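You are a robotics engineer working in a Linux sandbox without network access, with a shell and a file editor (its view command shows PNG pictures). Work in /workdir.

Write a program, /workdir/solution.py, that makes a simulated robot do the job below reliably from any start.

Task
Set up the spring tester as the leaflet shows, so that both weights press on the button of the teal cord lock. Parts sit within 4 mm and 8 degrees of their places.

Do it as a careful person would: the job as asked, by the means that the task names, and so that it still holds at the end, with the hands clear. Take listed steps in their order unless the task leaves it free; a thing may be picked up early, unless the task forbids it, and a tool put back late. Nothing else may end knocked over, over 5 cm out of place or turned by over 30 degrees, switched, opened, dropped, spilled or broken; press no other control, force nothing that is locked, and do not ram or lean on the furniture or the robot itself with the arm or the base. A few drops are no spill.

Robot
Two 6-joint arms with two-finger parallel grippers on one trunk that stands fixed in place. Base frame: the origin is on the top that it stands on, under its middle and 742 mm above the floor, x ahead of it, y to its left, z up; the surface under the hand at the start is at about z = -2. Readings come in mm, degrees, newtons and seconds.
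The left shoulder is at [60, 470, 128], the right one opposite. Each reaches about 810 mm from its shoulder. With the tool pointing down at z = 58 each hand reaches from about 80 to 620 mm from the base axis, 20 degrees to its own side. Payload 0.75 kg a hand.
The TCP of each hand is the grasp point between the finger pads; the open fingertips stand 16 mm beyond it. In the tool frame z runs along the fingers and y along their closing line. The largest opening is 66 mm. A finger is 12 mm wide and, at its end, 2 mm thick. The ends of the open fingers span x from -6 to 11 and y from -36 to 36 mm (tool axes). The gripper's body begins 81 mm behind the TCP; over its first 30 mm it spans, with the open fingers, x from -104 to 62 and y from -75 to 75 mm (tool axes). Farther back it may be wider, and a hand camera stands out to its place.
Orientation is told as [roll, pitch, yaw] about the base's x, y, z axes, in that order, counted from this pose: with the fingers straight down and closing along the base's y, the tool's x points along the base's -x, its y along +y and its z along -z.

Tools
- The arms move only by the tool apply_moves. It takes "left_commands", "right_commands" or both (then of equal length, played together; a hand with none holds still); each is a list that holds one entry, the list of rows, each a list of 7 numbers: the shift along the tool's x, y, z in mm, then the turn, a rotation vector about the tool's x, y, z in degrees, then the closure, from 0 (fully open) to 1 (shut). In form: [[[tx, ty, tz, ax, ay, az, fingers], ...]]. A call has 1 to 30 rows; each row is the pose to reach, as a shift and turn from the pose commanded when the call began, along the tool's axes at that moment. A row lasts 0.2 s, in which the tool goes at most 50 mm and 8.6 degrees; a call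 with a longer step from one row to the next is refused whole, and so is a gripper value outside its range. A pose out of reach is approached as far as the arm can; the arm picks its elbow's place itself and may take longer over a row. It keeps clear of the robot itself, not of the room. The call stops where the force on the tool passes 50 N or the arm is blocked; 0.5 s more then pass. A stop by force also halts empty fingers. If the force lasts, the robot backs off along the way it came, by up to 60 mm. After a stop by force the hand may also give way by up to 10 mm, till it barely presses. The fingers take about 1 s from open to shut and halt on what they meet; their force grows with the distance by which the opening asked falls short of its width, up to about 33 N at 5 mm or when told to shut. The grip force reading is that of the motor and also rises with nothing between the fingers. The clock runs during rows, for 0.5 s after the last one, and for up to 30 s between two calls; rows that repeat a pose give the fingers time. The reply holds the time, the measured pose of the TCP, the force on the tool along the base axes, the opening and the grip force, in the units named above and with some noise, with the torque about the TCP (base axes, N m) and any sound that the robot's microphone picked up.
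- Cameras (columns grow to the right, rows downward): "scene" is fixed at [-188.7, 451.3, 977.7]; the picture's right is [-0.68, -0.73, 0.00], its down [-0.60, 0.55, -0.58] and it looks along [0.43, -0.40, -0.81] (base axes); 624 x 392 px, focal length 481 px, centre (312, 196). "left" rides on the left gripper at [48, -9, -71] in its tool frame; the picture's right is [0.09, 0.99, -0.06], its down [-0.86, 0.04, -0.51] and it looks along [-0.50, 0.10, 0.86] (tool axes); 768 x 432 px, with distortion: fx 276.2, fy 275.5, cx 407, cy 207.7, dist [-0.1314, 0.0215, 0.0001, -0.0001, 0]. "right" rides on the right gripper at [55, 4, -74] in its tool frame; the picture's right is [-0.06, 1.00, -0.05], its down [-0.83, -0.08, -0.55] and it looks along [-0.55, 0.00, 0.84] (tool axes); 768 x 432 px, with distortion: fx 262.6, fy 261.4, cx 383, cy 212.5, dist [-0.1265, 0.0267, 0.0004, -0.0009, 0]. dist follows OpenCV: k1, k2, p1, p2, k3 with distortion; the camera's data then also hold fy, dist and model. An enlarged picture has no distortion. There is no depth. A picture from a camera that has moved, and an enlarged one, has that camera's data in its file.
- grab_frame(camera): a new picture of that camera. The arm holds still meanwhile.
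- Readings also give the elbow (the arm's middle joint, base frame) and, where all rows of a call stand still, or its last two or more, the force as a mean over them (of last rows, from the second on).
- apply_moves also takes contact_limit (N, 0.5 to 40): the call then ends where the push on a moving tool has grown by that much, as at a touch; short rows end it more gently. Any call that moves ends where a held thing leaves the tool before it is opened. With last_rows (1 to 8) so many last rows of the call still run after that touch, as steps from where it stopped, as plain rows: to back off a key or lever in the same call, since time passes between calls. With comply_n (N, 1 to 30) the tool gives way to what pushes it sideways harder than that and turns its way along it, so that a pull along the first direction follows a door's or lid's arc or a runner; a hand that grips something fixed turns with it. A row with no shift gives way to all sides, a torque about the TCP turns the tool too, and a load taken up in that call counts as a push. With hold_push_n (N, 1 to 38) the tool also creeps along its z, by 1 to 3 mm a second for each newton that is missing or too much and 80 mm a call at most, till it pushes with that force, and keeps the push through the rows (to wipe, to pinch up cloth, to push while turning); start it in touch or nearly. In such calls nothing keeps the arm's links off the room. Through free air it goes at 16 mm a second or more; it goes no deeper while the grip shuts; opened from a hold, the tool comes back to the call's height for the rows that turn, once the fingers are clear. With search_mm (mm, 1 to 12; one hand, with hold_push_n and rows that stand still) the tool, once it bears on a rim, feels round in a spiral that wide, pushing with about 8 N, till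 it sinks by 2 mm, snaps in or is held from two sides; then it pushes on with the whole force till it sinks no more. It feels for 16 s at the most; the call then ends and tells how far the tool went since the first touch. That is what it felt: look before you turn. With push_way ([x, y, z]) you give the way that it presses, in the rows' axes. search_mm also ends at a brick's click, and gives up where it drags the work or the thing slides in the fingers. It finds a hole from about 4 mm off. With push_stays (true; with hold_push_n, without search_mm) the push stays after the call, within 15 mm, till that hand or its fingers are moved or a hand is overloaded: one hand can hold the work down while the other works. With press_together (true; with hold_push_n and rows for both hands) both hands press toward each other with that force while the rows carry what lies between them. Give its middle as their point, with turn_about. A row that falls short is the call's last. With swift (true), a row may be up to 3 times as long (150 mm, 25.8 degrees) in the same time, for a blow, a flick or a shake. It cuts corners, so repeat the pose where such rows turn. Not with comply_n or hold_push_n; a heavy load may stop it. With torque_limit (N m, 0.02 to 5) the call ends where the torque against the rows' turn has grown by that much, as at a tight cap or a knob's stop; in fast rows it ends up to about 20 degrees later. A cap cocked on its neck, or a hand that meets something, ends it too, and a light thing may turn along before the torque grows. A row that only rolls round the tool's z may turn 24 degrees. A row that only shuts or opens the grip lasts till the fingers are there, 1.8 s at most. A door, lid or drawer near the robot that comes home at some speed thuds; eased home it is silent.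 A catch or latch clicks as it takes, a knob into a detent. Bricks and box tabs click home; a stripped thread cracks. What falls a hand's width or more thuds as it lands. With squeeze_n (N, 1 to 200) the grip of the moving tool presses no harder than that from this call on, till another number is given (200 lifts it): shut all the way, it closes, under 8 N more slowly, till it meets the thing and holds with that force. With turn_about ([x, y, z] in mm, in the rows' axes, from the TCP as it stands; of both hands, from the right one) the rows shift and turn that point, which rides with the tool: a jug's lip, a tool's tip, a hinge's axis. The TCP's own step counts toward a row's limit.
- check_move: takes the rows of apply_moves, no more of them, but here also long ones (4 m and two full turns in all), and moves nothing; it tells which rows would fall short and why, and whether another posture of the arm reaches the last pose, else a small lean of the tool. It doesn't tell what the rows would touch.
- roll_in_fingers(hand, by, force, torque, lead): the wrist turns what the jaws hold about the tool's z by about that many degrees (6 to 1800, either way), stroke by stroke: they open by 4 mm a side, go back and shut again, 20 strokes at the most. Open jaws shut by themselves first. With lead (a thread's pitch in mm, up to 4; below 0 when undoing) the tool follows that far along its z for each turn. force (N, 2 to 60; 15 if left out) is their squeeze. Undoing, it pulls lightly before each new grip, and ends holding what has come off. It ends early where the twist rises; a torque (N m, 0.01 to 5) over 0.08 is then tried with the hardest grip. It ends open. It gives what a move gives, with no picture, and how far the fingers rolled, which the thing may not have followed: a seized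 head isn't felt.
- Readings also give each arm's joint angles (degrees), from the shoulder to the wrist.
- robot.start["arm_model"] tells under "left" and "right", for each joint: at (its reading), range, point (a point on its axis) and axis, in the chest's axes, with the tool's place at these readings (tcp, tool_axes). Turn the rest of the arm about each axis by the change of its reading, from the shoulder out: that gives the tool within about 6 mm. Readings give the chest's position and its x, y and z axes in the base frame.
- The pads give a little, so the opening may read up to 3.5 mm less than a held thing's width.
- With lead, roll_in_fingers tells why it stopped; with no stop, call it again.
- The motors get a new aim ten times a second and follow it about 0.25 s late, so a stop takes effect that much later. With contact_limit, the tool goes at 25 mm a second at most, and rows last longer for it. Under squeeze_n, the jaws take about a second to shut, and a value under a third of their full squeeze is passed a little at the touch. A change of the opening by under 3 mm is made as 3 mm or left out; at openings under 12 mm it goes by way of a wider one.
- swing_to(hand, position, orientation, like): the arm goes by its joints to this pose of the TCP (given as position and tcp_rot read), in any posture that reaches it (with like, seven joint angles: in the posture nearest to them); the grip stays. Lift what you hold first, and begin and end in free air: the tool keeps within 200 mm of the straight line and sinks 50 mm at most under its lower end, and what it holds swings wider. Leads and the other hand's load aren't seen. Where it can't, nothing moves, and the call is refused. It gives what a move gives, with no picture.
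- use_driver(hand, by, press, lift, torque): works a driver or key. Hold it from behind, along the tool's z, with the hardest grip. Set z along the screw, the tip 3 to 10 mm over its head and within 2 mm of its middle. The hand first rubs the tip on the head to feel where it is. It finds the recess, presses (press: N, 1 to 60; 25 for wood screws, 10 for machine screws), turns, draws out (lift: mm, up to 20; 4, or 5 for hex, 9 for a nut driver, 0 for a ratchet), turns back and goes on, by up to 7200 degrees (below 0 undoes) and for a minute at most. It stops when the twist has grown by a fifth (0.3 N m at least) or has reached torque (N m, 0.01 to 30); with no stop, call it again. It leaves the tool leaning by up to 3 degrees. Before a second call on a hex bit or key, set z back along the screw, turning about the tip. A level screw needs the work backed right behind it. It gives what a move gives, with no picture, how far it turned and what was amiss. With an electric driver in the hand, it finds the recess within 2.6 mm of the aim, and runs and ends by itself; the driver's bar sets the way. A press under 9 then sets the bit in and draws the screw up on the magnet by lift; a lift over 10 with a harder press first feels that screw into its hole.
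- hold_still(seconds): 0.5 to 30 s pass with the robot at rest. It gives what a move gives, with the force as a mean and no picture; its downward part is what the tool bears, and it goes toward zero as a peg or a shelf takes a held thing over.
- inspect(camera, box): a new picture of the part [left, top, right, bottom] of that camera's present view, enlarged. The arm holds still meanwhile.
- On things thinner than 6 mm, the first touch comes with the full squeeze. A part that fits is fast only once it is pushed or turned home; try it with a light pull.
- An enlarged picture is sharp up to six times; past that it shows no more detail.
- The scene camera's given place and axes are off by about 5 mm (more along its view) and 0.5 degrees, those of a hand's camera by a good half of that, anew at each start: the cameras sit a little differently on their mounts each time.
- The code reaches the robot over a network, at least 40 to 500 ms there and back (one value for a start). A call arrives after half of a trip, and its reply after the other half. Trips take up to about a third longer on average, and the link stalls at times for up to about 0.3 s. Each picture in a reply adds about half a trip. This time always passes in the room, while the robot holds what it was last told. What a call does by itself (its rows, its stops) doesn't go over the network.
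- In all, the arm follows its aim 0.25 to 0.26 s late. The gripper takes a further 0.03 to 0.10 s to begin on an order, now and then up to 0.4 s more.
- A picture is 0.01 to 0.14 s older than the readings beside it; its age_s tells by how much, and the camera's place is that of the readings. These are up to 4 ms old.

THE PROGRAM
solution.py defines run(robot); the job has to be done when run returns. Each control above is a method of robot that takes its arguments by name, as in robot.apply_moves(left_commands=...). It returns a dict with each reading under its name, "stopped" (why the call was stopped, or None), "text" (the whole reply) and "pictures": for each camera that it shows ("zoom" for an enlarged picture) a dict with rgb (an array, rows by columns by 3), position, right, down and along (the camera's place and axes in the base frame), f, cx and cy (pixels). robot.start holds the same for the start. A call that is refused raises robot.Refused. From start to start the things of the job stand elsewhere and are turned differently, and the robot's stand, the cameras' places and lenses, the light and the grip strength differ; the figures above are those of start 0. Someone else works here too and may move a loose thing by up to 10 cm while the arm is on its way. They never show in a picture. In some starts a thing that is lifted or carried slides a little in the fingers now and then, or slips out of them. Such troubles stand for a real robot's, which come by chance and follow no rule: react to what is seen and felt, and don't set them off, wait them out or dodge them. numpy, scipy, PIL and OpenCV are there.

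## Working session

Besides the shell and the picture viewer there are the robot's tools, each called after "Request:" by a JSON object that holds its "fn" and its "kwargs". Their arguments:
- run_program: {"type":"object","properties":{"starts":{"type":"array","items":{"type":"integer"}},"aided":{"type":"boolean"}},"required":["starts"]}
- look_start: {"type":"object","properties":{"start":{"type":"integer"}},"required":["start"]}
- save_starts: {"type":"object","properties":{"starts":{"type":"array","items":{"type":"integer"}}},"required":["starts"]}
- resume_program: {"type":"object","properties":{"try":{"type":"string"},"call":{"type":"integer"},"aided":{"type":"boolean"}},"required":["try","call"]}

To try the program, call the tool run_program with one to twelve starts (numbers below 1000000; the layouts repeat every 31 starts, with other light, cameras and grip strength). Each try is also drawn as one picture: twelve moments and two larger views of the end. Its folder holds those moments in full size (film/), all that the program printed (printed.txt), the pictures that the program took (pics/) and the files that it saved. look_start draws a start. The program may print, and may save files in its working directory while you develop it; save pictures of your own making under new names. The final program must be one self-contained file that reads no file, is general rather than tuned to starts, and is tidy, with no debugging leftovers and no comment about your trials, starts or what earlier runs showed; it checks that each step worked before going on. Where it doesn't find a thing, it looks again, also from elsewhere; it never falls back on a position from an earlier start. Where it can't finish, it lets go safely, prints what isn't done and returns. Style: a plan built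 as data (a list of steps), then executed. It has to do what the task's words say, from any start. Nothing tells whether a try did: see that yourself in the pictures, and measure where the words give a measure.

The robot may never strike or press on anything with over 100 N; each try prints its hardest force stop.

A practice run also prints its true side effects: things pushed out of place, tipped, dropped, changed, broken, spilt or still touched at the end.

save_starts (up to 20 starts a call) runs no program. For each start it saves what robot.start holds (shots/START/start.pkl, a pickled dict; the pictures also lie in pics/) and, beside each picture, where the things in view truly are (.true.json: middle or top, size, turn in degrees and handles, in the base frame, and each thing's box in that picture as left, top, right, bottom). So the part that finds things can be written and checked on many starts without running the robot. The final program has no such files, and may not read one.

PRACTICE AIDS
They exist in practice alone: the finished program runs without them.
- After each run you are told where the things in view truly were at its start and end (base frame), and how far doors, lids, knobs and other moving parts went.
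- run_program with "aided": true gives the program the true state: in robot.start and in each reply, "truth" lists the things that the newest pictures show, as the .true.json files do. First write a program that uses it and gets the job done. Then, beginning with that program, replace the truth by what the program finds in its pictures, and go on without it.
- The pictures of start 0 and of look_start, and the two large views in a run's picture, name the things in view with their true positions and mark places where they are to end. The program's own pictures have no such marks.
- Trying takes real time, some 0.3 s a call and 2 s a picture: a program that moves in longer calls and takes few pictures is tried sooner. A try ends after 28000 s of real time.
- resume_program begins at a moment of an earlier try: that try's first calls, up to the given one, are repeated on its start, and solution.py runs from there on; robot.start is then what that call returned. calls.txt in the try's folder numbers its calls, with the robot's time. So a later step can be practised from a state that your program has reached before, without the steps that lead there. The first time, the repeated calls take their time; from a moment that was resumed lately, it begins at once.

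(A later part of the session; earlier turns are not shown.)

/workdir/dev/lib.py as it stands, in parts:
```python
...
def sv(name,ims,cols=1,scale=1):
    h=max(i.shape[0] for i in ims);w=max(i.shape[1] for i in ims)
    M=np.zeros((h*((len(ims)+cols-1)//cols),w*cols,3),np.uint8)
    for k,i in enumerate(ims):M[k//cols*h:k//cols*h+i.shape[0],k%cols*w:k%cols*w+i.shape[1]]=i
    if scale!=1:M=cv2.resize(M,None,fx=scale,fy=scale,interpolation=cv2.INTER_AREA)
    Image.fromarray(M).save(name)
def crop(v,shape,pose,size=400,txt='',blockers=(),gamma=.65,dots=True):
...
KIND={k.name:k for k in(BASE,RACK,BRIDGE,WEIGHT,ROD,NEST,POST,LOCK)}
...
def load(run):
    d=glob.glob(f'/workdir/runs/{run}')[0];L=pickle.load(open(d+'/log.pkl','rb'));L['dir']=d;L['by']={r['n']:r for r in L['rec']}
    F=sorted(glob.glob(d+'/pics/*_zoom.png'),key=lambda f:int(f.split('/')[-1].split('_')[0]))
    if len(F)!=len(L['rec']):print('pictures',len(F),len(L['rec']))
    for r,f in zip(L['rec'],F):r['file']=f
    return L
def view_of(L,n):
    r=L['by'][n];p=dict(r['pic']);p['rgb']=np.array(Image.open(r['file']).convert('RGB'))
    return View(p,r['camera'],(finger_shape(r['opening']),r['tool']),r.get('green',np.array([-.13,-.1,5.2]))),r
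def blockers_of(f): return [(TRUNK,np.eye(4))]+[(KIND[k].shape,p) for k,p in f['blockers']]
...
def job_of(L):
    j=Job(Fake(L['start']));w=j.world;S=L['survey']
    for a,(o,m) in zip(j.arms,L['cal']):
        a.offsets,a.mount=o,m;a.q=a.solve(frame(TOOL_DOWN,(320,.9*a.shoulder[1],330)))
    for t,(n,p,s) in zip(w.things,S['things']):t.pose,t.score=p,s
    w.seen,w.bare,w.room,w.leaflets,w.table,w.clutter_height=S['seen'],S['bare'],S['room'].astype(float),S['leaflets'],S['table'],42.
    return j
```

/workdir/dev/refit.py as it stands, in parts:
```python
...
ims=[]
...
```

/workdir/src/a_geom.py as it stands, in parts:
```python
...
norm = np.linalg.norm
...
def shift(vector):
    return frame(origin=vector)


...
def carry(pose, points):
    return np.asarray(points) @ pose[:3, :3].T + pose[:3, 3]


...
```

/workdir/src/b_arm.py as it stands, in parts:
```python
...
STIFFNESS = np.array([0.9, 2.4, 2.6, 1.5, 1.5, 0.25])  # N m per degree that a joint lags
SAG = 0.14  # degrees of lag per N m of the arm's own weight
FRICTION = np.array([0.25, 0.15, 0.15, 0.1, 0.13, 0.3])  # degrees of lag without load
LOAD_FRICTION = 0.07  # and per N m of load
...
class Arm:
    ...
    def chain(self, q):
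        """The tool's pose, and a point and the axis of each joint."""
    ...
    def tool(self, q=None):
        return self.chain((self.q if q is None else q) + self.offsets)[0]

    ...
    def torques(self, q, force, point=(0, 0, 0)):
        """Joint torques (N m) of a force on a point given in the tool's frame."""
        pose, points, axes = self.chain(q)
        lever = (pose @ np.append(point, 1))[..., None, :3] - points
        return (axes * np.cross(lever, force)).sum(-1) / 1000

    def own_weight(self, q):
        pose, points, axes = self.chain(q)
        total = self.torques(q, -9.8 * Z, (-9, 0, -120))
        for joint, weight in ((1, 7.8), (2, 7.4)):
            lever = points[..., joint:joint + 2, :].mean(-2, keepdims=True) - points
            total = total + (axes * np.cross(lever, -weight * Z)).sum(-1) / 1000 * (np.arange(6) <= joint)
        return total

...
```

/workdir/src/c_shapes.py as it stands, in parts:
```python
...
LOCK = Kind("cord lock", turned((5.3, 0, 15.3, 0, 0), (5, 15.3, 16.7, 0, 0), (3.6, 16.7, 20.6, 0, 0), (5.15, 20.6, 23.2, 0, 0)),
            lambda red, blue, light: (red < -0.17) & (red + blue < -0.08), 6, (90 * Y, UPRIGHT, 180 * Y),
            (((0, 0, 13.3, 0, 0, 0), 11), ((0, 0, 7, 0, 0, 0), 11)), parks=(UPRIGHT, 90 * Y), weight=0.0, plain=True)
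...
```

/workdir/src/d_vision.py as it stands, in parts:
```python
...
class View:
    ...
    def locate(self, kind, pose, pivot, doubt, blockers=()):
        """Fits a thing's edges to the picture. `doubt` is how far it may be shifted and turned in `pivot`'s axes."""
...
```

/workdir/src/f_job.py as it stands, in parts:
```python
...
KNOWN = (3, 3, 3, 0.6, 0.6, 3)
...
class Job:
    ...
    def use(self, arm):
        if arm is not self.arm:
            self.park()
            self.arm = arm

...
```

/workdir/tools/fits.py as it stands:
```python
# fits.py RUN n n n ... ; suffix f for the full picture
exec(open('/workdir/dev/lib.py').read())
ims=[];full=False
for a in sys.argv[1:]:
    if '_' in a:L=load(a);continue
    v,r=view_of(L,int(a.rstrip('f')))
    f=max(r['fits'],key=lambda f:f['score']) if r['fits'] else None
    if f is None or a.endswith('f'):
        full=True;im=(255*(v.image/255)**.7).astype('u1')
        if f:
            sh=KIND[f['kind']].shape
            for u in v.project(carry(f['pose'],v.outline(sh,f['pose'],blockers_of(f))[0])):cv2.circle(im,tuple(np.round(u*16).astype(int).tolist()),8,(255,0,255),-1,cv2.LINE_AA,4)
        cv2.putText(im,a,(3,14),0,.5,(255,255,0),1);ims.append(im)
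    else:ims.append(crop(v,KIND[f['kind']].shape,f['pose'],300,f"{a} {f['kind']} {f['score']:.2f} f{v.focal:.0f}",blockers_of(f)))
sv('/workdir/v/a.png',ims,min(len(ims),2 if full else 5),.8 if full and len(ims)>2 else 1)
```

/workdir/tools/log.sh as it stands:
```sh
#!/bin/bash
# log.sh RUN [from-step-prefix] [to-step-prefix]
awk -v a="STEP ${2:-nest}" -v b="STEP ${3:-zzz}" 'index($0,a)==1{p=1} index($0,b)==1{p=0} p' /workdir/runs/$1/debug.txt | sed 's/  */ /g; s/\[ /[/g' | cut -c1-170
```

```bash
cd /workdir && tools/log.sh 013_start2 "bridge" | grep -v '^ examine' | awk '/^ go/{g++; if(seek&&g>2)next} /SEEK/{seek=1;g=0} /TROUBLE/{seek=0} {print}' | cut -c1-150
```

```text
STEP bridge onto the posts call 366 t 631.6 cpu 91
 plan bridge left 3.0 lean 22.0 [-56. -19. 25. -15. 68. 55.] None 0.1 s
 go 368 left [384. -85. 48.] [-56. -19. 20. -14. 73. 54.] off [1.9 0.7 -2. ]
 sight 369 bridge True 0.73 [1.89 1.95 -2.07 -0.59 0.43 0.38] at [381.2 -105.6 1.5] z[-0.02 0. 1. ] err [4.2 4.4 -2.5]
 plan bridge left 2.9 lean 22.0 [-56. -19. 26. -15. 67. 56.] None 0.1 s
 settle 6 [0.13 -0.19 -0.37] [0.03 -0.02 -0.25]
 line 376 [1.3 -0.29 2.13] [7.8, -10.7, 4.6]
 settle 6 [1.79 0.51 1.92] [-0.02 -0.08 -0.02]
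 grip 386 [0.63, 0.62, 0.63] [-2.58 1.05 -4.88 0.26 -0.42 -0.4 ] 21.4 at [381.5 -106.3 24.6] z[-0.01 -0. 1. ] err [4.5 3.7 3.6]
 go 387 left [157. -44. 99.] [-86. -53. 73. 18. 54. -41.] off [-2.2 0.3 -6.1]
 sight 388 base True 0.9 [0.42 0.88 -1.03 0.33 -0.89 0.03] at [173.6 -59.1 6.6] z[-0.02 -0.01 1. ] err [3.6 3.9 0.6]
 grip 389 [0.65, 0.63, 0.63] [0.13 -0.03 -0.55 -0.12 0.45 0.03] 21.4 at [170.8 -59.8 82.2] z[0. -0.02 1. ] err [3.8 3.2 0.2]
 line 390 [-1.32 0.07 -5.16] [-0.4, -3.6, -0.9]
 line 391 [-1.39 0.8 -3.26] [-0.1, 1.4, -2.3]
 sight 392 base True 0.89 [0.23 -0.52 0.04 -0.02 -0.01 0.09] at [173.8 -59.6 6.6] z[-0.02 -0.01 1. ] err [3.8 3.4 0.6]
 grip 393 [0.68, 0.67, 0.67] [-0.04 0. 0.21 0.12 -0.31 -0.01] 21.4 at [171.1 -60. 72. ] z[-0.02 -0.01 1. ] err [4.1 3. 1. ]
 settle 8 [0.38 -0.06 -0.46] [-0.04 0.14 -0.06]
 line 402 [0.59 0.41 -0.07] [0.6, -1.2, -1.3]
 line 403 [0.9 -0.14 -0.27] [0.3, -6.0, -1.7]
 line 404 [1.09 -0.28 0.93] [-1.0, -4.7, 0.1]
 line 405 [0.07 0.55 -0.36] [-0.2, -1.0, -1.5]
 line 406 [0.17 -0.21 1.64] [-0.1, -4.1, -0.5]
 home 407 [0.19 0.07 -0.75] [0.2, -3.9, -0.4]
 sight 411 base True 0.87 [-0.33 0.31 -0.01 0.02 0.08 0. ] at [173.5 -59.3 6.6] z[-0.02 -0.01 1. ] err [3.5 3.7 0.6]
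 sight 412 bridge True 0.72 [-0.3 0.3 0.1 -0.14 0.29 -0.23] at [172.7 -59.9 62. ] z[-0.02 -0.01 1. ] err [3.7 3.1 0. ]
STEP push rod through the bridge call 412 t 691.8 cpu 93
 plan push rod left 0.2 lean 8.0 [-77. -67. 94. 6. 56. -30.] None 0.5 s
 go 414 left [176. 77. 124.] [-76. -70. 90. 6. 63. -28.] off [0.2 0.9 0.2]
 sight 415 push rod True 0.81 [0.33 1.02 3.22 0.81 -0.29 0.16] at [176.1 78.6 44.4] z[-0.01 -0. 1. ] err [1.1 3.6 2.4]
 plan push rod left 0.1 lean 8.0 [-77. -67. 93. 7. 57. -30.] None 0.5 s
 settle 2 [-0.73 -0.38 -0.41] [0.03 0.24 -0.11]
 line 418 [0.64 -1.62 1. ] [-0.3, 0.6, -0.6]
 settle 6 [-0.25 -0.63 -0.41] [-0.1 0.03 -0.05]
 grip 428 [0.79, 0.78, 0.78] [-0.03 0.07 -0.08 -0.2 -0.05 0.03] 9.8 at [175.4 79.9 82.8] z[-0.01 -0.01 1. ] err [1.4 2.9 2.8]
 go 429 left [171. -62. 173.] [-80. -44. 39. 4. 88. -13.] off [-0. 4. 2.7]
 sight 430 base True 0.9 [-0.77 -0.14 0.18 -0.65 0.08 -0.06] at [172.7 -59.4 6.8] z[-0.02 -0. 1. ] err [2.7 3.6 0.8]
 grip 431 [0.76, 0.75, 0.75] [0.01 -0. -0.04 -0. 0. 0. ] 9.8 at [172.2 -56.1 133. ] z[-0.01 -0.01 1. ] err [2.2 1.9 2. ]
 line 432 [1.4 1.58 -3.92] [1.7, -13.5, 1.9]
 line 433 [0.63 2.85 1.35] [-0.7, 6.7, -3.6]
 sight 434 base True 0.87 [0.14 -0.28 -0.03 -0.01 0.01 0.12] at [172.9 -59.7 6.8] z[-0.02 -0. 1. ] err [2.9 3.3 0.8]
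 grip 435 [0.75, 0.74, 0.74] [0.04 -0.01 -0.07 0.05 -0.04 -0.01] 9.8 at [171.5 -56.8 119.7] z[-0.01 -0.01 1. ] err [2.5 2.2 1.7]
 settle 8 [0.2 -0.55 0.56] [-0.18 -0.01 0.07]
 line 444 [-0.03 -0.75 2.56] [1.0, -5.5, 1.2]
 line 445 [0.06 -1.01 0.66] [1.4, -7.4, 0.5]
 line 446 [0.33 -0.72 1.76] [1.0, -5.7, 0.9]
 line 447 [0.09 0.52 -0.32] [-1.4, 4.7, -3.1]
 line 448 [0.15 -0.75 1.36] [1.1, -3.7, -0.8]
 line 449 [-0.13 -0.08 0.66] [-0.1, 1.8, -2.0]
 line 450 [0.8 -1.1 -0.42] [0.7, -1.5, -1.1]
 home 451 [0.18 0.55 -3.31] [0.1, 2.0, -1.6]
 sight 455 base True 0.88 [0.08 -0.05 0.01 -0.01 0. -0.05] at [173. -59.8 6.8] z[-0.02 -0. 1. ] err [3. 3.2 0.8]
 sight 456 push rod True 0.71 [0.37 -2.17 2.53 2.57 0.84 0.05] at [172.1 -61.1 86.5] z[-0. -0.05 1. ] err [3.1 2.9 1.5]
STEP first weight onto the rod call 456 t 748.8 cpu 96
 plan weight left 0.5 lean 7.0 [-62. -32. 47. 2. 67. -13.] None 0.2 s
 go 458 left [335. -33. 51.] [-62. -33. 44. 2. 72. -13.] off [0.5 0.1 -1.1]
 sight 459 weight True 0.68 [0.37 0.63 3.82 0.14 -0.21 -0.01] at [334.7 -31.4 8.7] z[0.02 0.01 1. ] err [3.7 4.6 2.7]
 plan weight left 0.3 lean 7.0 [-63. -32. 47. 2. 67. -13.] None 0.2 s
 settle 5 [-0.7 -0.53 -0.37] [0.19 -0.02 -0.04]
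 line 465 [-0.98 0.5 -1.35] [-0.7, 0.3, -2.2]
 settle 6 [-0.87 0.4 -1.25] [0.06 0.11 -0.26]
 grip 475 [0.56, 0.56, 0.56] [1.1 0.44 -0.22 -1.29 -1.05 0.11] 43.3 at [332.6 -29.5 41.5] z[-0.01 0.01 1. ] err [2.6 4.5 3.5]
 go 476 left [189. -78. 170.] [-79. -35. 24. 4. 94. -27.] off [0.5 1.7 1.6]
 sight 477 base True 0.84 [-0.05 -0.63 -0.31 -0.55 -0.79 0.05] at [172.9 -60.4 6.5] z[-0.03 0.01 1. ] err [2.9 2.6 0.5]
 sight 478 push rod True 0.73 [0.8 -0.41 0.67 0.58 0.72 0.04] at [171.8 -61.4 86.9] z[-0. -0.05 1. ] err [2.8 2.6 1.9]
 grip 479 [0.61, 0.6, 0.6] [0.05 0.08 -0.06 -0.24 0.16 0.02] 43.3 at [189.5 -76.5 158.6] z[-0.01 -0. 1. ] err [2.5 1.5 1.6]
 line 480 [0.82 0. 1.54] [2.5, -13.2, 2.2]
 line 481 [1.52 0.53 -0.36] [1.0, -9.7, -0.9]
 sight 482 base True 0.89 [-0.01 0.32 0.82 0.05 0.02 -0.2 ] at [172.9 -60.1 7.3] z[-0.03 0.01 1. ] err [2.9 2.9 1.3]
 grip 483 [0.6, 0.6, 0.58] [-0.07 0.17 -0.01 1.12 0.81 -0.13] 43.3 at [172.9 -63.4 144.1] z[-0.01 0.01 1. ] err [1.9 1.6 1.1]
 settle 8 [-0.83 1.46 -2.17] [0.3 0.14 0.06]
 line 492 [-0.67 0.38 0.51] [0.1, -0.3, -3.4]
 line 493 [-0.18 0.99 0.02] [0.0, 3.8, -4.9]
 line 494 [0.15 -0.69 1.69] [0.1, -2.9, -2.0]
 line 495 [-0.09 1.01 1.22] [-1.6, 10.7, -6.4]
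 line 496 [0.07 -1.1 0.4 ] [2.3, -14.3, 0.6]
 line 497 [0.54 0.11 0.13] [-0.8, 2.9, -4.2]
 line 498 [0.19 -1.39 0.1 ] [2.4, -13.5, 0.0]
 line 499 [0.18 -1.16 2.31] [0.2, 2.3, -2.5]
 line 500 [0.78 -1.15 0.94] [0.1, 0.6, -2.2]
 line 501 [0.18 -0.57 0.74] [-1.4, 5.5, -3.3]
 home 502 [0.26 0.82 -1.16] [-0.4, 3.4, -0.7]
 sight 506 base True 0.83 [-0.32 0.71 -0.1 0.04 0.04 0.14] at [172.6 -59.4 7.2] z[-0.03 0.01 1. ] err [2.6 3.6 1.2]
 sight 507 weight True 0.71 [0.52 -0.73 -0.26 0.09 0.18 0. ] at [172.5 -61.5 88.9] z[-0.03 -0. 1. ] err [2.5 1.5 -0.1]
 TROUBLE 507 the weight is not seen in its seat
 plan weight left 0.7 lean 9.0 [-81. -42. 50. 7. 75. -30.] None 0.2 s
 go 509 left [173. -62. 135.] [-81. -42. 45. 7. 81. -29.] off [0.5 -0.7 -2.1]
 sight 510 weight True 0.71 [-0.24 0.8 0.32 0.08 -0.08 0.05] at [172.3 -60.7 89.2] z[-0.03 -0. 1. ] err [2.3 2.3 0.2]
 plan weight left 0.7 lean 8.0 [-81. -42. 50. 7. 75. -30.] None 0.3 s
 settle 4 [-0.94 -0.25 -0.15] [0.07 0.06 -0.19]
 line 515 [-0.34 -0.15 -0.12] [-0.2, -4.3, -0.2]
 settle 0 [-0.34 -0.15 -0.12] [0.16 0.09 0.03]
 grip 519 [0.59, 0.58, 0.58] [-0.57 0.51 -0.22 -0. 0.48 -0.02] 42.9 at [172.2 -59.5 122.8] z[-0.02 -0.01 1. ] err [2.2 1.5 0.8]
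 go 520 left [190. -72. 171.] [-80. -37. 27. 9. 93. -42.] off [-1.1 -0.9 3.3]
 sight 521 base True 0.89 [-0.27 -0.67 -0.49 0.91 0.6 -0.15] at [172.3 -60. 6.7] z[-0.02 -0.01 1. ] err [2.3 3. 0.7]
 sight 522 push rod True 0.73 [0.78 0.55 -0.63 -0.82 0.61 0.05] at [172.9 -61.9 86.4] z[0.02 -0.06 1. ] err [1.9 2.1 1.4]
 grip 523 [0.59, 0.59, 0.58] [0.03 -0.05 -0.12 0.12 0.06 -0.01] 42.9 at [190.1 -73.1 160.3] z[-0.03 0.02 1. ] err [1.1 1.9 1.3]
 line 524 [-0.44 2.1 3.07] [-1.2, 8.1, -5.6]
 line 525 [-0.09 0.77 5.84] [-0.9, 9.8, -4.1]
 sight 526 base True 0.89 [0.76 0.19 0.33 0.02 0.02 -0.03] at [173.1 -59.8 7. ] z[-0.02 -0.01 1. ] err [3.1 3.2 1. ]
 grip 527 [0.62, 0.61, 0.61] [-0. 0.01 -0.03 -0.03 -0.03 0. ] 42.9 at [173.7 -63.7 150.8] z[-0.02 -0. 1. ] err [1.7 2.3 0.8]
 settle 8 [0.32 -0.92 0.28] [-0.34 -0.02 -0.01]
 line 536 [0.68 -0.44 1.78] [2.6, -11.9, 2.2]
 line 537 [0.53 -0.21 -2.79] [3.1, -17.7, 2.3]
 line 538 [0.47 -0.1 -0.91] [0.3, -6.9, -1.6]
 line 539 [0.8 0.79 -1.3 ] [0.1, -4.3, -1.8]
 line 540 [0.68 -0.77 -3.59] [3.0, -16.9, 0.9]
 line 541 [1.14 0.03 -0.7 ] [1.1, -5.2, -1.7]
 line 542 [1.13 -0.18 0.59] [1.3, -9.7, -0.1]
 line 543 [0.7 0.87 0.6 ] [-0.6, 1.7, -3.1]
 line 544 [0.76 2.41 -1.19] [-0.9, 6.3, -5.2]
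 line 545 [1.06 1.51 1.41] [-1.3, 8.4, -4.4]
 home 546 [0.3 0.48 -0.69] [-0.7, 2.1, -0.4]
 sight 550 base True 0.87 [-0.29 -0.08 0.29 0.02 0.05 0.01] at [172.8 -59.9 7.3] z[-0.02 -0.01 1. ] err [2.8 3.1 1.3]
 sight 551 weight True 0.72 [0.11 -0.39 -0.34 0.22 0.62 0.01] at [173.9 -62.2 89. ] z[-0.01 -0.02 1. ] err [2.9 1.8 0. ]
STEP second weight onto the rod call 551 t 872.6 cpu 100
 plan weight right 6.7 lean -35.0 [48. -53. 93. 18. 81. 32.] (array([312. , -30. , -2.54]), array([0., 0., 1.])) 1.0 s
 go 552 left [320. 423. 330.] [-12. -93. 76. 1. 107. -6.] off [-3. -0.2 -3.2]
 go 554 right [226. -186. 47.] [48. -56. 92. 17. 85. 34.] off [2.6 0.3 0. ]
 sight 555 weight True 0.67 [0.51 1.27 1.72 0. -0.26 0.07] at [215.7 -186.7 6.7] z[-0.04 0.01 1. ] err [3.7 2.3 0.7]
 plan weight right 0.5 lean 9.0 [66. -75. 119. -12. 40. 34.] None 0.3 s
 go 556 right [216. -186. 54.] [65. -79. 116. -11. 47. 34.] off [1.9 0.6 0.9]
 sight 557 weight True 0.57 [0.33 -0.27 -0.46 0.11 1.26 -0.15] at [216.1 -187. 6.3] z[-0.02 0.01 1. ] err [4.1 2. 0.3]
 plan weight right 0.2 lean 8.0 [65. -75. 118. -10. 41. 32.] None 0.3 s
 settle 1 [0.27 0.35 1.1 ] [0.22 0.12 -0.25]
 line 559 [0.79 0.02 1.54] [-0.2, -2.9, 1.1]
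 settle 1 [0.61 0.12 0.44] [0.06 0.01 -0.21]
 grip 564 [0.57, 0.55, 0.56] [-0.08 -0.95 -0.63 0.11 1.6 -0.04] 43.7 at [216.9 -186.1 39.1] z[-0. 0.02 1. ] err [3.9 2.9 1.1]
 go 565 right [184. -38. 172.] [76. -67. 75. -7. 73. 21.] off [1.4 0.3 2.2]
 sight 566 base False 0.37 [0.54 -0.6 -1.06 -0.38 0.04 -0.22] at [173.3 -60.5 6.3] z[-0.02 -0. 1. ] err [3.3 2.5 0.3]
 SEEK base
 go 567 right [132. -134. 271.] [80. -87. 81. -6. 88. 22.] off [2.3 -0.3 1.2]
 go 569 right [132. -234. 271.] [76. -106. 98. -6. 89. 18.] off [-0.7 1.2 0.7]
 TROUBLE 624 the base is nowhere to be seen
 go 625 right [178. -36. 172.] [76. -67. 75. -4. 73. 5.] off [1.1 0.2 0.6]
 sight 626 base True 0.42 [0.44 -0.47 -1.29 -0.54 0.05 -0.26] at [173.2 -60.4 6. ] z[-0.02 -0. 1. ] err [3.2 2.6 0. ]
 sight 627 push rod True 0.71 [-0.07 -0.01 0.73 -1.75 -0.54 0.02] at [173.9 -61.5 86.5] z[0.01 -0.02 1. ] err [2.9 2.5 2.5]
 grip 628 [0.61, 0.6, 0.6] [-0.36 -0.08 1.49 -0.16 -1.29 0.02] 42.1 at [180.1 -36. 156.3] z[-0.02 -0.03 1. ] err [3.1 3. 0.3]
 line 629 [0.55 0.99 1.01] [0.7, 3.1, -2.1]
 line 630 [0.38 0.07 1.39] [0.0, -1.6, -2.8]
 sight 631 base True 0.73 [0.04 1.02 0.01 -0.04 0.17 0.07] at [173.3 -59.4 6.1] z[-0.01 0. 1. ] err [3.3 3.6 0.1]
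 grip 632 [0.64, 0.63, 0.63] [0.25 -0.05 0.02 -0.13 -1.84 0.02] 42.1 at [174.9 -61.9 145.3] z[-0.03 -0.03 1. ] err [3.9 3.1 0.3]
 settle 8 [0.55 -0.3 -0.3 ] [-0.08 -0.06 -0.3 ]
 line 641 [-0.03 0.62 -0.35] [0.8, 2.7, -0.9]
 line 642 [0.23 -1.11 -0.29] [-0.2, -3.8, -3.5]
 line 643 [-0.26 0.93 0.45] [1.0, 3.0, -1.2]
 line 644 [-0.08 -0.31 0.02] [1.6, 0.8, -1.8]
 line 645 [-0.32 -0.53 0.73] [-0.4, -1.2, -2.4]
 line 646 [0.88 0.09 0.62] [2.6, 3.6, -0.5]
 line 647 [0.45 0.42 0.53] [0.8, 4.1, -2.5]
 line 648 [-0.42 -0.24 0.82] [-0.5, -4.3, -2.6]
 home 649 [-0.5 0.5 -2.07] [1.1, 3.5, 2.6]
 sight 653 base True 0.63 [0.11 -1.29 1.02 -0.06 0.09 -0.04] at [173.4 -60.6 7.1] z[-0.01 0. 1. ] err [3.4 2.4 1.1]
 sight 654 weight True 0.72 [0.85 -0.82 1.7 -0.76 -0.75 -0.01] at [173.9 -60.6 105.7] z[-0.02 0.01 1. ] err [3.9 3.4 -0.3]
STEP take both hands away call 654 t 1066.4 cpu 109
 go 655 left [320. 423. 330.] [-11. -93. 76. 1. 107. -6.] off [-2.8 0.2 -3.6]
 go 656 right [320. -423. 330.] [11. -93. 75. -3. 109. 13.] off [1. 1.9 0.2]
END call 656 t 1073.3 cpu 109
```

```bash
cd /workdir && cat > /tmp/m.py <<'EOF'
exec(open('/workdir/dev/lib.py').read())
L=load('013_start2');j=job_of(L);a=j.arms[0]
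for m in L['mot']:
    if 283<=m['n']<=298 or 158<=m['n']<=170:
        t=m['path'][-1];w=m['ways'][-2]
        print(m['n'],'from',m['q0']-t,'ways',w.astype(int),'push',m['aims'][-2]-t+SAG*a.own_weight(t),'end',m['q1']-t)
EOF
python3 /tmp/m.py | sed 's/  */ /g'
```

```text
158 from [ 0.28 -0.11 0.28 -0.73 -0.63 0.44] ways [-1 1 -1 1 1 -1] push [-0.2 0.31 -0.38 0.09 0.2 -0.37] end [ 0.26 0.04 -0.28 -0.13 0.1 0.23]
159 from [ 0.25 -0.67 -1.39 -0.11 1.92 0.18] ways [-1 1 1 0 -1 -1] push [-0.2 0.31 0.51 -0.01 -0.09 -0.37] end [ 0.1 -0.03 -0.27 -0.05 0.17 -0.19]
162 from [ 0.1 -0.05 -0.44 -0.11 0.42 -0.1 ] ways [-1 1 1 1 -1 1] push [-0.2 0.31 0.51 0.09 -0.09 0.23] end [ 0.11 -0.08 0.11 -0.23 0.15 0.14]
163 from [ 0.11 -0.08 0.11 -0.23 0.15 0.14] ways [-1 1 -1 1 -1 -1] push [-0.25 0.34 -0.42 0.18 -0.15 -0.42] end [ 0.07 0.04 -0.32 0. 0.18 0.09]
164 from [ 0.07 0.04 -0.32 0. 0.18 0.09] ways [-1 0 1 0 -1 -1] push [-0.28 -0.47 0.6 0.08 -0.22 -0.46] end [ 0.07 0.05 0.06 0.08 0.19 -0.13]
165 from [ 0.07 0.05 0.06 0.08 0.19 -0.13] ways [-1 -1 -1 -1 -1 1] push [-0.3 -1.28 -0.31 -0.06 -0.3 0.19] end [ 0.08 0.01 -0.05 -0.03 0.07 -0.08]
166 from [ 0.08 0.01 -0.05 -0.03 0.07 -0.08] ways [-1 0 1 0 -1 1] push [-0.34 -0.49 0.59 0.06 -0.32 0.22] end [-0.05 -0.06 -0.14 0.13 0.06 -0.08]
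167 from [-0.05 -0.06 -0.14 0.13 0.06 -0.08] ways [ 1 1 1 -1 -1 1] push [ 0.18 0.33 0.65 -0.09 -0.35 0.26] end [-0.05 0.05 -0.18 -0.05 -0.17 -0.02]
168 from [-0.05 0.05 -0.18 -0.05 -0.17 -0.02] ways [ 1 -1 1 1 1 0] push [ 0.2 -1.28 0.72 0.13 0.01 -0.04] end [-0.05 0.02 -0.13 -0.07 -0.19 0.09]
169 from [-0.05 0.02 -0.13 -0.07 -0.19 0.09] ways [ 1 0 1 1 1 -1] push [ 0.22 -0.5 0.77 0.16 0.08 -0.37] end [-0.02 0.04 0.15 -0.07 0.05 -0.06]
170 from [-0.03 -0.09 -0.02 -0.06 0.35 -0.07] ways [ 0 1 0 1 -1 1] push [-0.02 0.28 0.27 0.18 -0.23 0.25] end [-0.01 -0.07 -0.09 0.13 0.01 -0.06]
283 from [ 0.49 -0.3 0.31 -0.76 -0.53 0.39] ways [-1 1 -1 1 1 -1] push [-0.28 0.25 -0.68 0.09 0.54 -0.18] end [-0.07 -0.29 0.2 -0.04 0.16 -0.02]
284 from [-0.1 -0.95 -1.06 -0.09 2.09 0.1 ] ways [ 0 1 1 0 -1 0] push [-0.03 0.25 0.21 -0.02 0.25 0.12] end [-0.07 0.18 -0.45 -0.13 0.32 0.01]
287 from [-0.02 0.2 -0.73 -0.27 0.68 0.17] ways [ 0 -1 1 1 -1 -1] push [-0.03 -1.24 0.21 0.09 0.25 -0.18] end [-0.04 0.13 -0.46 -0.26 -0.18 0.1 ]
288 from [-0.04 0.13 -0.46 -0.26 -0.18 0.1 ] ways [ 0 -1 1 1 1 -1] push [-0.01 -1.29 0.39 0.19 0.61 -0.21] end [-0.03 0.18 -0.33 0.25 0.2 -0.1 ]
289 from [-0.03 0.18 -0.33 0.25 0.2 -0.1 ] ways [ 0 -1 1 -1 -1 1] push [-0. -1.36 0.53 -0.12 0.24 0.43] end [-0.03 0. 0.02 -0.18 0.22 0.17]
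290 from [-0.03 0. 0.02 -0.18 0.22 0.17] ways [ 0 0 0 1 -1 -1] push [ 0.01 -0.62 0.08 0.16 0.15 -0.24] end [-0.05 -0.04 0.09 -0.13 0.1 0.02]
291 from [-0.05 -0.04 0.09 -0.13 0.1 0.02] ways [ 1 0 -1 1 -1 0] push [ 0.28 -0.6 -0.4 0.21 0.11 0.05] end [-0.01 -0.06 0.11 0.09 0.05 0.16]
292 from [-0.01 -0.06 0.11 0.09 0.05 0.16] ways [ 0 1 -1 -1 -1 -1] push [ 0.04 0.16 -0.44 -0.04 0.09 -0.32] end [-0. -0.08 0.16 -0.12 -0.23 -0.05]
293 from [-0. -0.08 0.16 -0.12 -0.23 -0.05] ways [ 0 1 -1 1 1 1] push [ 0.04 0.2 -0.51 0.23 0.47 0.3 ] end [-0.01 -0.03 0.01 0.27 0.28 -0. ]
294 from [-0.01 -0.03 0.01 0.27 0.28 -0. ] ways [ 0 0 0 -1 -1 0] push [ 0.05 -0.54 -0.07 -0.1 0.07 0. ] end [-0.01 0.03 -0.07 -0.05 0.33 -0.06]
295 from [-0.02 -0.09 -0.27 -0.06 0.64 -0.04] ways [ 0 1 1 1 -1 0] push [ 0.05 0.19 0.4 0.14 -0.06 0.03] end [ 0.03 -0.17 -0.05 0.06 -0.2 0.01]
296 from [ 0.02 -0.29 -0.25 0.05 0.12 0.03] ways [ 0 1 1 0 -1 0] push [ 0.05 0.19 0.4 0.03 -0.06 0.03] end [ 0.02 -0.3 0.09 0.03 -0.12 0.02]
297 from [ 0.02 -0.42 -0.1 0.02 0.19 0.04] ways [ 0 1 1 0 -1 0] push [ 0.05 0.19 0.4 0.03 -0.06 0.03] end [ 0. -0.27 -0.16 -0.08 0.07 0.06]
298 from [ 0.03 0.32 0.83 -0.03 -1.51 -0.05] ways [ 0 -1 -1 0 1 0] push [ 0.05 -1.3 -0.49 0.03 0.23 0.03] end [-0. -0.43 0.55 -0.02 -0.25 -0.08]
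```

```bash
cd /workdir && cat > dev/joints.py <<'EOF'
exec(open('/workdir/dev/lib.py').read())
import matplotlib
EOF
python3 dev/joints.py; cat > dev/joints.py <<'EOF'
exec(open('/workdir/dev/lib.py').read())
def data(run,side):
    L=load(run);j=job_of(L);a=j.arms[side];R=[]
    for m in L['mot']:
        if m['side']!=a.side or np.ndim(m['ways'])==0:continue
        t=m['path'][-1];w=m['ways'][-2]
        R.append(dict(n=m['n'],t=t,w=w,y=m['aims'][-2]-m['q1'],rel=m['aims'][-1]-m['q1'],d=m['q1']-m['q0'],g=a.own_weight(t),b=a.torques(t,-m['load']*Z),e=t-m['q1'],rows=len(m['path']),z=a.tool(t)[2,3],J=np.cross(a.chain(t)[2],a.chain(t)[0][:3,3]-a.chain(t)[1])*np.pi/180,f=m['f']))
    return {k:np.array([r[k] for r in R]) for k in R[0]}
if __name__=='__main__':
  for run in sys.argv[1:]:
    for side in(0,1):
        D=data(run,side);print(run,side,len(D['n']))
        for k in range(6):
            ok=(D['w'][:,k]!=0)&(D['d'][:,k]*D['w'][:,k]>.03)
            w,g,b,y=(D[x][ok,k] for x in('w','g','b','y'))
            A=np.c_[1+0*w,w,-g,-b,w*abs(g+b)]
            r=least_squares(lambda p:np.r_[A@p-y,.02*p],np.zeros(5),loss='soft_l1',f_scale=.1)
            print('  j',k,ok.sum(),'bias,fric,sag,1/stiff,loadfric',r.x,'mad',(1.48*np.median(abs(A@r.x-y))).round(3),'now',(1.48*np.median(abs(D['e'][ok,k]))).round(3),'|g|',abs(g).mean().round(2))
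EOF
python3 dev/joints.py 013_start2 013_start3
```

```text
013_start2 0 315
  j 0 76 bias,fric,sag,1/stiff,loadfric [0.  0.3 0.  0.  0. ] mad 0.071 now 0.098 |g| 0.0
  j 1 201 bias,fric,sag,1/stiff,loadfric [-0.15  0.28  0.17  0.3   0.06] mad 0.181 now 0.182 |g| 8.24
  j 2 234 bias,fric,sag,1/stiff,loadfric [-0.3   0.56  0.05  0.25 -0.01] mad 0.262 now 0.258 |g| 4.03
  j 3 161 bias,fric,sag,1/stiff,loadfric [0.02 0.07 0.3  1.1  0.14] mad 0.112 now 0.12 |g| 0.15
  j 4 239 bias,fric,sag,1/stiff,loadfric [ 0.22  0.1   0.02 -2.52  0.28] mad 0.271 now 0.246 |g| 0.18
  j 5 213 bias,fric,sag,1/stiff,loadfric [0.03 0.23 1.89 0.   0.33] mad 0.149 now 0.152 |g| 0.0
013_start2 1 81
  j 0 53 bias,fric,sag,1/stiff,loadfric [-0.01  0.35  0.    0.    0.  ] mad 0.116 now 0.182 |g| 0.0
  j 1 69 bias,fric,sag,1/stiff,loadfric [0.06 0.17 0.15 0.27 0.07] mad 0.131 now 0.126 |g| 6.27
  j 2 73 bias,fric,sag,1/stiff,loadfric [ 0.38  0.49  0.27 -0.01 -0.02] mad 0.142 now 0.297 |g| 4.01
  j 3 61 bias,fric,sag,1/stiff,loadfric [ 0.04  0.11  0.92  0.53 -0.19] mad 0.122 now 0.161 |g| 0.11
  j 4 73 bias,fric,sag,1/stiff,loadfric [-0.    0.09  0.32  1.2   0.21] mad 0.147 now 0.177 |g| 0.16
  j 5 64 bias,fric,sag,1/stiff,loadfric [-0.01  0.3   2.68  0.   -1.46] mad 0.167 now 0.2 |g| 0.0
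013_start3 0 284
  j 0 123 bias,fric,sag,1/stiff,loadfric [0.03 0.23 0.   0.   0.  ] mad 0.073 now 0.084 |g| 0.0
  j 1 212 bias,fric,sag,1/stiff,loadfric [0.05 0.04 0.15 0.19 0.08] mad 0.133 now 0.165 |g| 5.77
  j 2 222 bias,fric,sag,1/stiff,loadfric [0.28 0.25 0.21 0.36 0.06] mad 0.158 now 0.189 |g| 3.84
  j 3 183 bias,fric,sag,1/stiff,loadfric [-0.06  0.09  0.6   1.1   0.1 ] mad 0.136 now 0.19 |g| 0.12
  j 4 232 bias,fric,sag,1/stiff,loadfric [-0.04  0.14  0.31  0.03  0.13] mad 0.138 now 0.173 |g| 0.16
  j 5 212 bias,fric,sag,1/stiff,loadfric [0.08 0.24 1.75 0.   0.33] mad 0.162 now 0.191 |g| 0.0
013_start3 1 15
  j 0 10 bias,fric,sag,1/stiff,loadfric [0.02 0.32 0.   0.   0.  ] mad 0.106 now 0.144 |g| 0.0
  j 1 12 bias,fric,sag,1/stiff,loadfric [ 0.1  -0.21  0.17  0.    0.14] mad 0.098 now 0.124 |g| 6.07
  j 2 14 bias,fric,sag,1/stiff,loadfric [-0.55 -0.99  0.03  0.    0.33] mad 0.211 now 0.219 |g| 4.15
  j 3 13 bias,fric,sag,1/stiff,loadfric [0.09 0.11 0.25 0.   0.04] mad 0.09 now 0.191 |g| 0.11
  j 4 13 bias,fric,sag,1/stiff,loadfric [0.08 0.05 0.5  0.   0.06] mad 0.066 now 0.187 |g| 0.23
  j 5 14 bias,fric,sag,1/stiff,loadfric [-0.05  0.29 -0.34  0.    0.02] mad 0.061 now 0.102 |g| 0.0Traceback (most recent call last):
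  File "/workdir/dev/joints.py", line 2, in <module>
    import matplotlib
ModuleNotFoundError: No module named 'matplotlib'
```

```bash
cd /workdir && cat > /tmp/k.py <<'EOF'
import sys;sys.argv=['x'];exec(open('/workdir/dev/joints.py').read())
DS=[data(r,s) for r in('013_start2','013_start3') for s in(0,1)]
def sim(D,walk=.01,sig=.15,P0=(.1,.3,.2,.3),clip=.3):
    x=np.tile([0,1,1,1.],(6,1));P=np.tile(np.diag(P0)**2,(6,1,1));out=[]
    for i in range(len(D['n'])):
        w,g,b,y,d=(D[k][i] for k in('w','g','b','y','d'))
        H=np.stack([1+0*w,w*(FRICTION+LOAD_FRICTION*abs(g+b)),-SAG*g,-b/STIFFNESS],1)
        e=y-(H*x).sum(1);moved=d*w>.03;use=(w!=0)&(moved|(e*w>0))
        out.append(np.where(use,e,0))
        P[:,0,0]+=walk**2
        PH=np.einsum('jab,jb->ja',P,H);K=PH/((PH*H).sum(1)+sig**2)[:,None]*use[:,None]
        x+=K*np.clip(e,-clip,clip)[:,None];P-=K[:,:,None]*PH[:,None]
    return np.array(out),x
def stat(D,E):
    m=np.einsum('njk,nj->nk',D['J'],E)[10:];return np.r_[np.percentile(norm(m[:,:2],axis=1),[50,90]),np.percentile(abs(m[:,2]),[50,90,99])]
for D in DS[:3]:
    print('now',stat(D,D['e']*(D['w']!=0)))
    for walk in(0,.01,.03,.06):
        E,x=sim(D,walk);print(walk,stat(D,E))
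    print(sim(D,0)[1].T)
D=DS[0];E,x=sim(D,0)
for k in(1,2,4):
  for lo,hi in((0,.03),(.03,.2),(.2,.5),(.5,2),(2,200)):
    d=D['d'][:,k]*D['w'][:,k];ok=(D['w'][:,k]!=0)&(d>=lo-(lo==0))&(d<hi);r=(E[:,k]*D['w'][:,k])[ok];print(k,lo,hi,ok.sum(),r.mean().round(2),r.std().round(2))
print(np.corrcoef(E[(E!=0)[:,[1,2,4]].all(1)].T))
EOF
python3 /tmp/k.py
```

```text
now [0.9  2.05 0.99 2.65 4.79]
0 [0.93 1.91 1.06 2.69 5.83]
0.01 [0.81 1.84 0.93 2.52 5.62]
0.03 [0.8  1.82 0.91 2.47 4.87]
0.06 [0.83 1.8  0.86 2.52 4.61]
[[-0.01 -0.18  0.02  0.04  0.21  0.03]
 [ 1.31  1.07  1.19  0.99  1.28  0.84]
 [ 1.    1.16  0.93  1.18  0.89  1.  ]
 [ 1.    0.73  1.01  1.06  0.5   1.  ]]
now [1.04 2.12 0.86 2.71 4.47]
0 [0.93 1.71 0.61 1.76 3.04]
0.01 [0.84 1.68 0.59 1.64 3.06]
0.03 [0.94 1.7  0.54 1.44 3.09]
0.06 [0.83 1.74 0.59 1.57 2.97]
[[-0.02  0.05  0.01  0.01 -0.02 -0.01]
 [ 1.37  1.07  0.94  1.04  1.07  1.01]
 [ 1.    1.02  1.16  1.11  1.04  1.  ]
 [ 1.    0.68  0.46  1.33  1.32  1.  ]]
now [0.8  1.7  0.79 1.83 2.73]
0 [0.71 1.58 0.52 1.34 3.21]
0.01 [0.73 1.5  0.5  1.3  2.88]
0.03 [0.74 1.62 0.49 1.35 2.85]
0.06 [0.79 1.68 0.5  1.47 2.82]
[[ 0.03  0.06  0.05 -0.08 -0.06  0.08]
 [ 0.95  1.01  1.16  1.25  1.2   0.88]
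 [ 1.    1.06  1.1   1.42  1.12  1.  ]
 [ 1.    0.54  1.01  1.75  0.78  1.  ]]
1 0 0.03 52 0.14 0.16
1 0.03 0.2 88 0.01 0.18
1 0.2 0.5 36 -0.12 0.2
1 0.5 2 29 -0.13 0.24
1 2 200 48 -0.09 0.22
2 0 0.03 43 0.17 0.21
2 0.03 0.2 49 0.03 0.24
2 0.2 0.5 61 -0.02 0.27
2 0.5 2 63 -0.13 0.35
2 2 200 61 -0.02 0.29
4 0 0.03 42 0.22 0.19
4 0.03 0.2 40 0.1 0.24
4 0.2 0.5 58 -0.1 0.21
4 0.5 2 73 -0.17 0.29
4 2 200 68 -0.01 0.29
[[ 1.    0.12 -0.18 -0.23  0.06  0.38]
 [ 0.12  1.   -0.48 -0.11  0.01  0.02]
 [-0.18 -0.48  1.    0.15 -0.54 -0.13]
 [-0.23 -0.11  0.15  1.   -0.05 -0.44]
 [ 0.06  0.01 -0.54 -0.05  1.    0.08]
 [ 0.38  0.02 -0.13 -0.44  0.08  1.  ]]
```

```bash
cd /workdir && tools/log.sh 013_start2 "second weight" | grep examine | head -12;  tools/log.sh 013_start3 "second weight" | grep -v line | head -30; python3 tools/fits.py 013_start2 369f 566f 568f 570f
```

```text
 examine 581 base 0.33 at [569.3 -78.8 -5.3] z[-0.05 0. 1. ] err [399.3 -15.8 -11.3]
 examine 591 base 0.29 at [575.6 -100.2 3.7] z[-0.01 -0.03 1. ] err [405.6 -37.2 -2.3]
 examine 598 base 0.09 at [189.4 -54.3 13.6] z[0.01 -0.03 1. ] err [19.4 8.7 7.6]
 examine 606 base 0.3 at [582.7 -100.3 -13. ] z[-0.08 0.04 1. ] err [412.7 -37.3 -19. ]
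 examine 619 base 0.37 at [552.8 -85.3 16.9] z[-0.01 0.06 1. ] err [382.8 -22.3 10.9]
STEP second weight onto the rod call 417 t 740.2 cpu 105
 plan weight left 2.4 lean 23.0 [-73. -24. 33. -2. 58. 1.] None 0.3 s
 go 418 left [241. -158. 44.] [-73. -25. 31. -2. 63. 1.] off [-0.9 1.8 -1. ]
 sight 419 weight True 0.53 [-1.08 2.37 1.61 -0.07 0.26 -0.04] at [240.9 -158.5 0.2] z[0. 0.01 1. ] err [0.9 0.5 -0.8]
 plan weight left 1.9 lean 23.0 [-73. -25. 35. -2. 58. 1.] None 0.2 s
 settle 2 [0.33 0.44 2.06] [0.19 -0.22 0.02]
 settle 3 [-0.04 0.42 -1. ] [0.23 0. -0.08]
 grip 429 [0.56, 0.55, 0.55] [-0.4 -0.01 -0.31 0.13 -0.17 -0.05] 42.4 at [241.3 -159.6 32.4] z[-0. 0.02 1. ] err [1.3 0.4 -0.6]
 go 430 left [183. 140. 164.] [-78. -88. 103. 17. 63. -57.] off [-0.8 -0.9 1.5]
 sight 431 base False 0.32 [-0.36 -0.43 -0.06 0.59 -0.48 0.29] at [163.1 150. 1.3] z[0. -0.02 1. ] err [1.1 -0. 0.3]
 SEEK base
 go 432 left [78. 155. 271.] [-92. -87. 80. 8. 98. -92.] off [-0.9 1.5 -0.9]
 go 434 left [245. 154. 287.] [-56. -82. 72. -7. 93. -148.] off [0.3 0.1 0.2]
 go 436 left [320. 254. 287.] [-34. -87. 76. -10. 95. -126.] off [-0.5 1.3 2.1]
 go 439 left [180. 147. 271.] [-67. -88. 81. -5. 89. 22.] off [-0.8 1.1 1.4]
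 go 441 left [254. 255. 287.] [-43. -87. 76. -9. 108. -45.] off [-0.1 -0.5 0.1]
 go 443 left [104. 55. 287.] [-79. -64. 48. -12. 108. -83.] off [-0.7 -0.3 1.2]
 go 445 left [281. 36. 271.] [-62. -58. 42. -1. 97. -3.] off [0.3 0.4 0.8]
 go 447 left [406. 348. 287.] [-22. -71. 58. 5. 112. 39.] off [-1. 0.3 1.4]
 go 450 left [382. -2. 268.] [-60. -51. 36. 13. 80. 149.] off [-0.1 -0.6 1.1]
 go 452 left [232. -2. 268.] [-78. -65. 57. 21. 78. 130.] off [-1.3 -0.6 -0. ]
 go 454 left [-5. 145. 268.] [-116. -78. 75. 26. 107. 67.] off [-1.4 0.5 1.5]
 go 456 left [321. 145. 287.] [-54. -71. 57. 6. 99. 126.] off [-0.6 0.5 1.2]
 go 458 left [193. -61. 268.] [-79. -59. 49. 8. 73. 159.] off [-1. -0.6 1.3]
 examine 460 base 0.32 at [143.5 145.5 -7.3] z[0. -0.05 1. ] err [-18.5 -4.5 -8.3]
 go 462 left [330. 346. 287.] [-30. -87. 77. 7. 105. 61.] off [0.4 -1. 0.9]
 go 465 left [320. -45. 268.] [-57. -49. 33. -17. 81. -149.] off [-0.7 0.2 1.6]
 go 467 left [394. 252. 287.] [-30. -76. 64. -7. 94. -152.] off [-1. -0.1 2.2]
 go 469 left [148. -57. 268.] [-72. -57. 46. -23. 82. -133.] off [-1. 0.6 1.9]
 go 471 left [177. 56. 287.] [-69. -64. 48. -12. 105. -103.] off [-0.1 -0.4 1.1]
```

View /workdir/v/a.png

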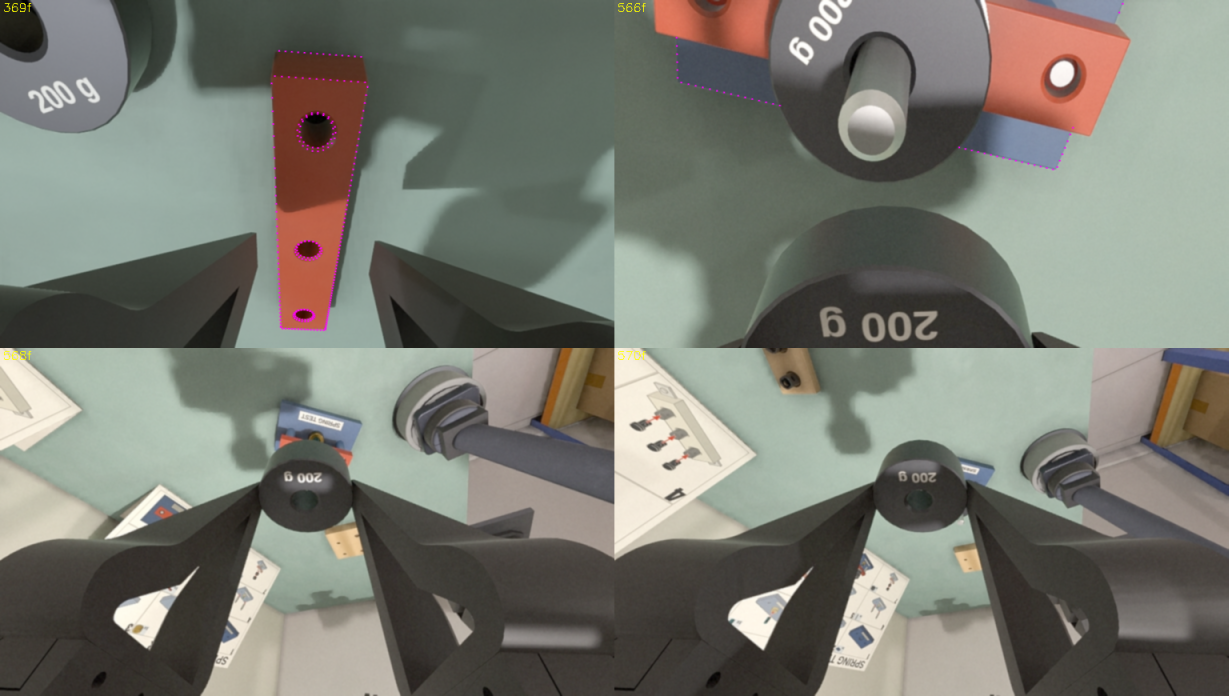

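```bash
cd /workdir && cat dev/refit.py; cat > /tmp/z.py <<'EOF'
exec(open('/workdir/dev/lib.py').read())
L=load('013_start2');ims=[]
v,r=view_of(L,369);f=r['fits'][0];k=KIND[f['kind']]
ims.append(crop(v,k.shape,f['pose'],500,'369'))
for dz in(-5,0,5):
  for D in(KNOWN,(3,3,5,.6,.6,3)):
    P=shift(dz*Z)@f['start'];s=v.locate(k,P,shift(dz*Z)@f['pivot'],D,blockers_of(f));print(dz,D,round(s.score,2),carry(s.pose,k.shape.middle))
    s=v.locate(k,s.pose,shift(carry(s.pose,k.shape.middle)),D,blockers_of(f));print('    again',round(s.score,2),carry(s.pose,k.shape.middle))
for n in(212,215):
    v,r=view_of(L,n);f=max(r['fits'],key=lambda f:f['score']);ims.append(crop(v,LOCK.shape,f['pose'],500,str(n)))
sv('/workdir/v/a.png',ims,3)
EOF
python3 /tmp/z.py
```

```text
exec(open('/workdir/dev/lib.py').read())
ims=[]
for a in sys.argv[1:]:
    if '_' in a:L=load(a);continue
    v,r=view_of(L,int(a));S=[]
    for f in r['fits']:
        sh=KIND[f['kind']].shape;s=v.locate(KIND[f['kind']],f['start'],f['pivot'],f['doubt'],blockers_of(f));S.append(s)
    print(a,[(round(float(f['score']),2),round(float(s.score),2)) for f,s in zip(r['fits'],S)]);s=max(S,key=score_of);print('  ',carry(s.pose,sh.middle),s.pose[:3,2])
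    ims.append(crop(v,sh,s.pose,300,a,blockers_of(f)));v.image=np.dstack([abs(v.grain).clip(0,1)*255]*3);ims.append(crop(v,sh,s.pose,300,a,blockers_of(f),gamma=1))
sv('/workdir/v/a.png',ims,min(6,len(ims)),.85)
-5 (3, 3, 3, 0.6, 0.6, 3) 0.61 [ 381.06 -106.23    1.4 ]
    again 0.74 [ 381.17 -105.56    1.49]
-5 (3, 3, 5, 0.6, 0.6, 3) 0.64 [ 381.12 -105.97    1.44]
    again 0.74 [ 381.18 -105.57    1.48]
0 (3, 3, 3, 0.6, 0.6, 3) 0.73 [ 381.18 -105.55    1.5 ]
    again 0.74 [ 381.16 -105.59    1.46]
0 (3, 3, 5, 0.6, 0.6, 3) 0.74 [ 381.18 -105.56    1.5 ]
    again 0.74 [ 381.16 -105.59    1.46]
5 (3, 3, 3, 0.6, 0.6, 3) 0.73 [ 381.19 -105.53    1.55]
    again 0.74 [ 381.16 -105.58    1.46]
5 (3, 3, 5, 0.6, 0.6, 3) 0.73 [ 381.19 -105.55    1.5 ]
    again 0.74 [ 381.16 -105.59    1.46]
```

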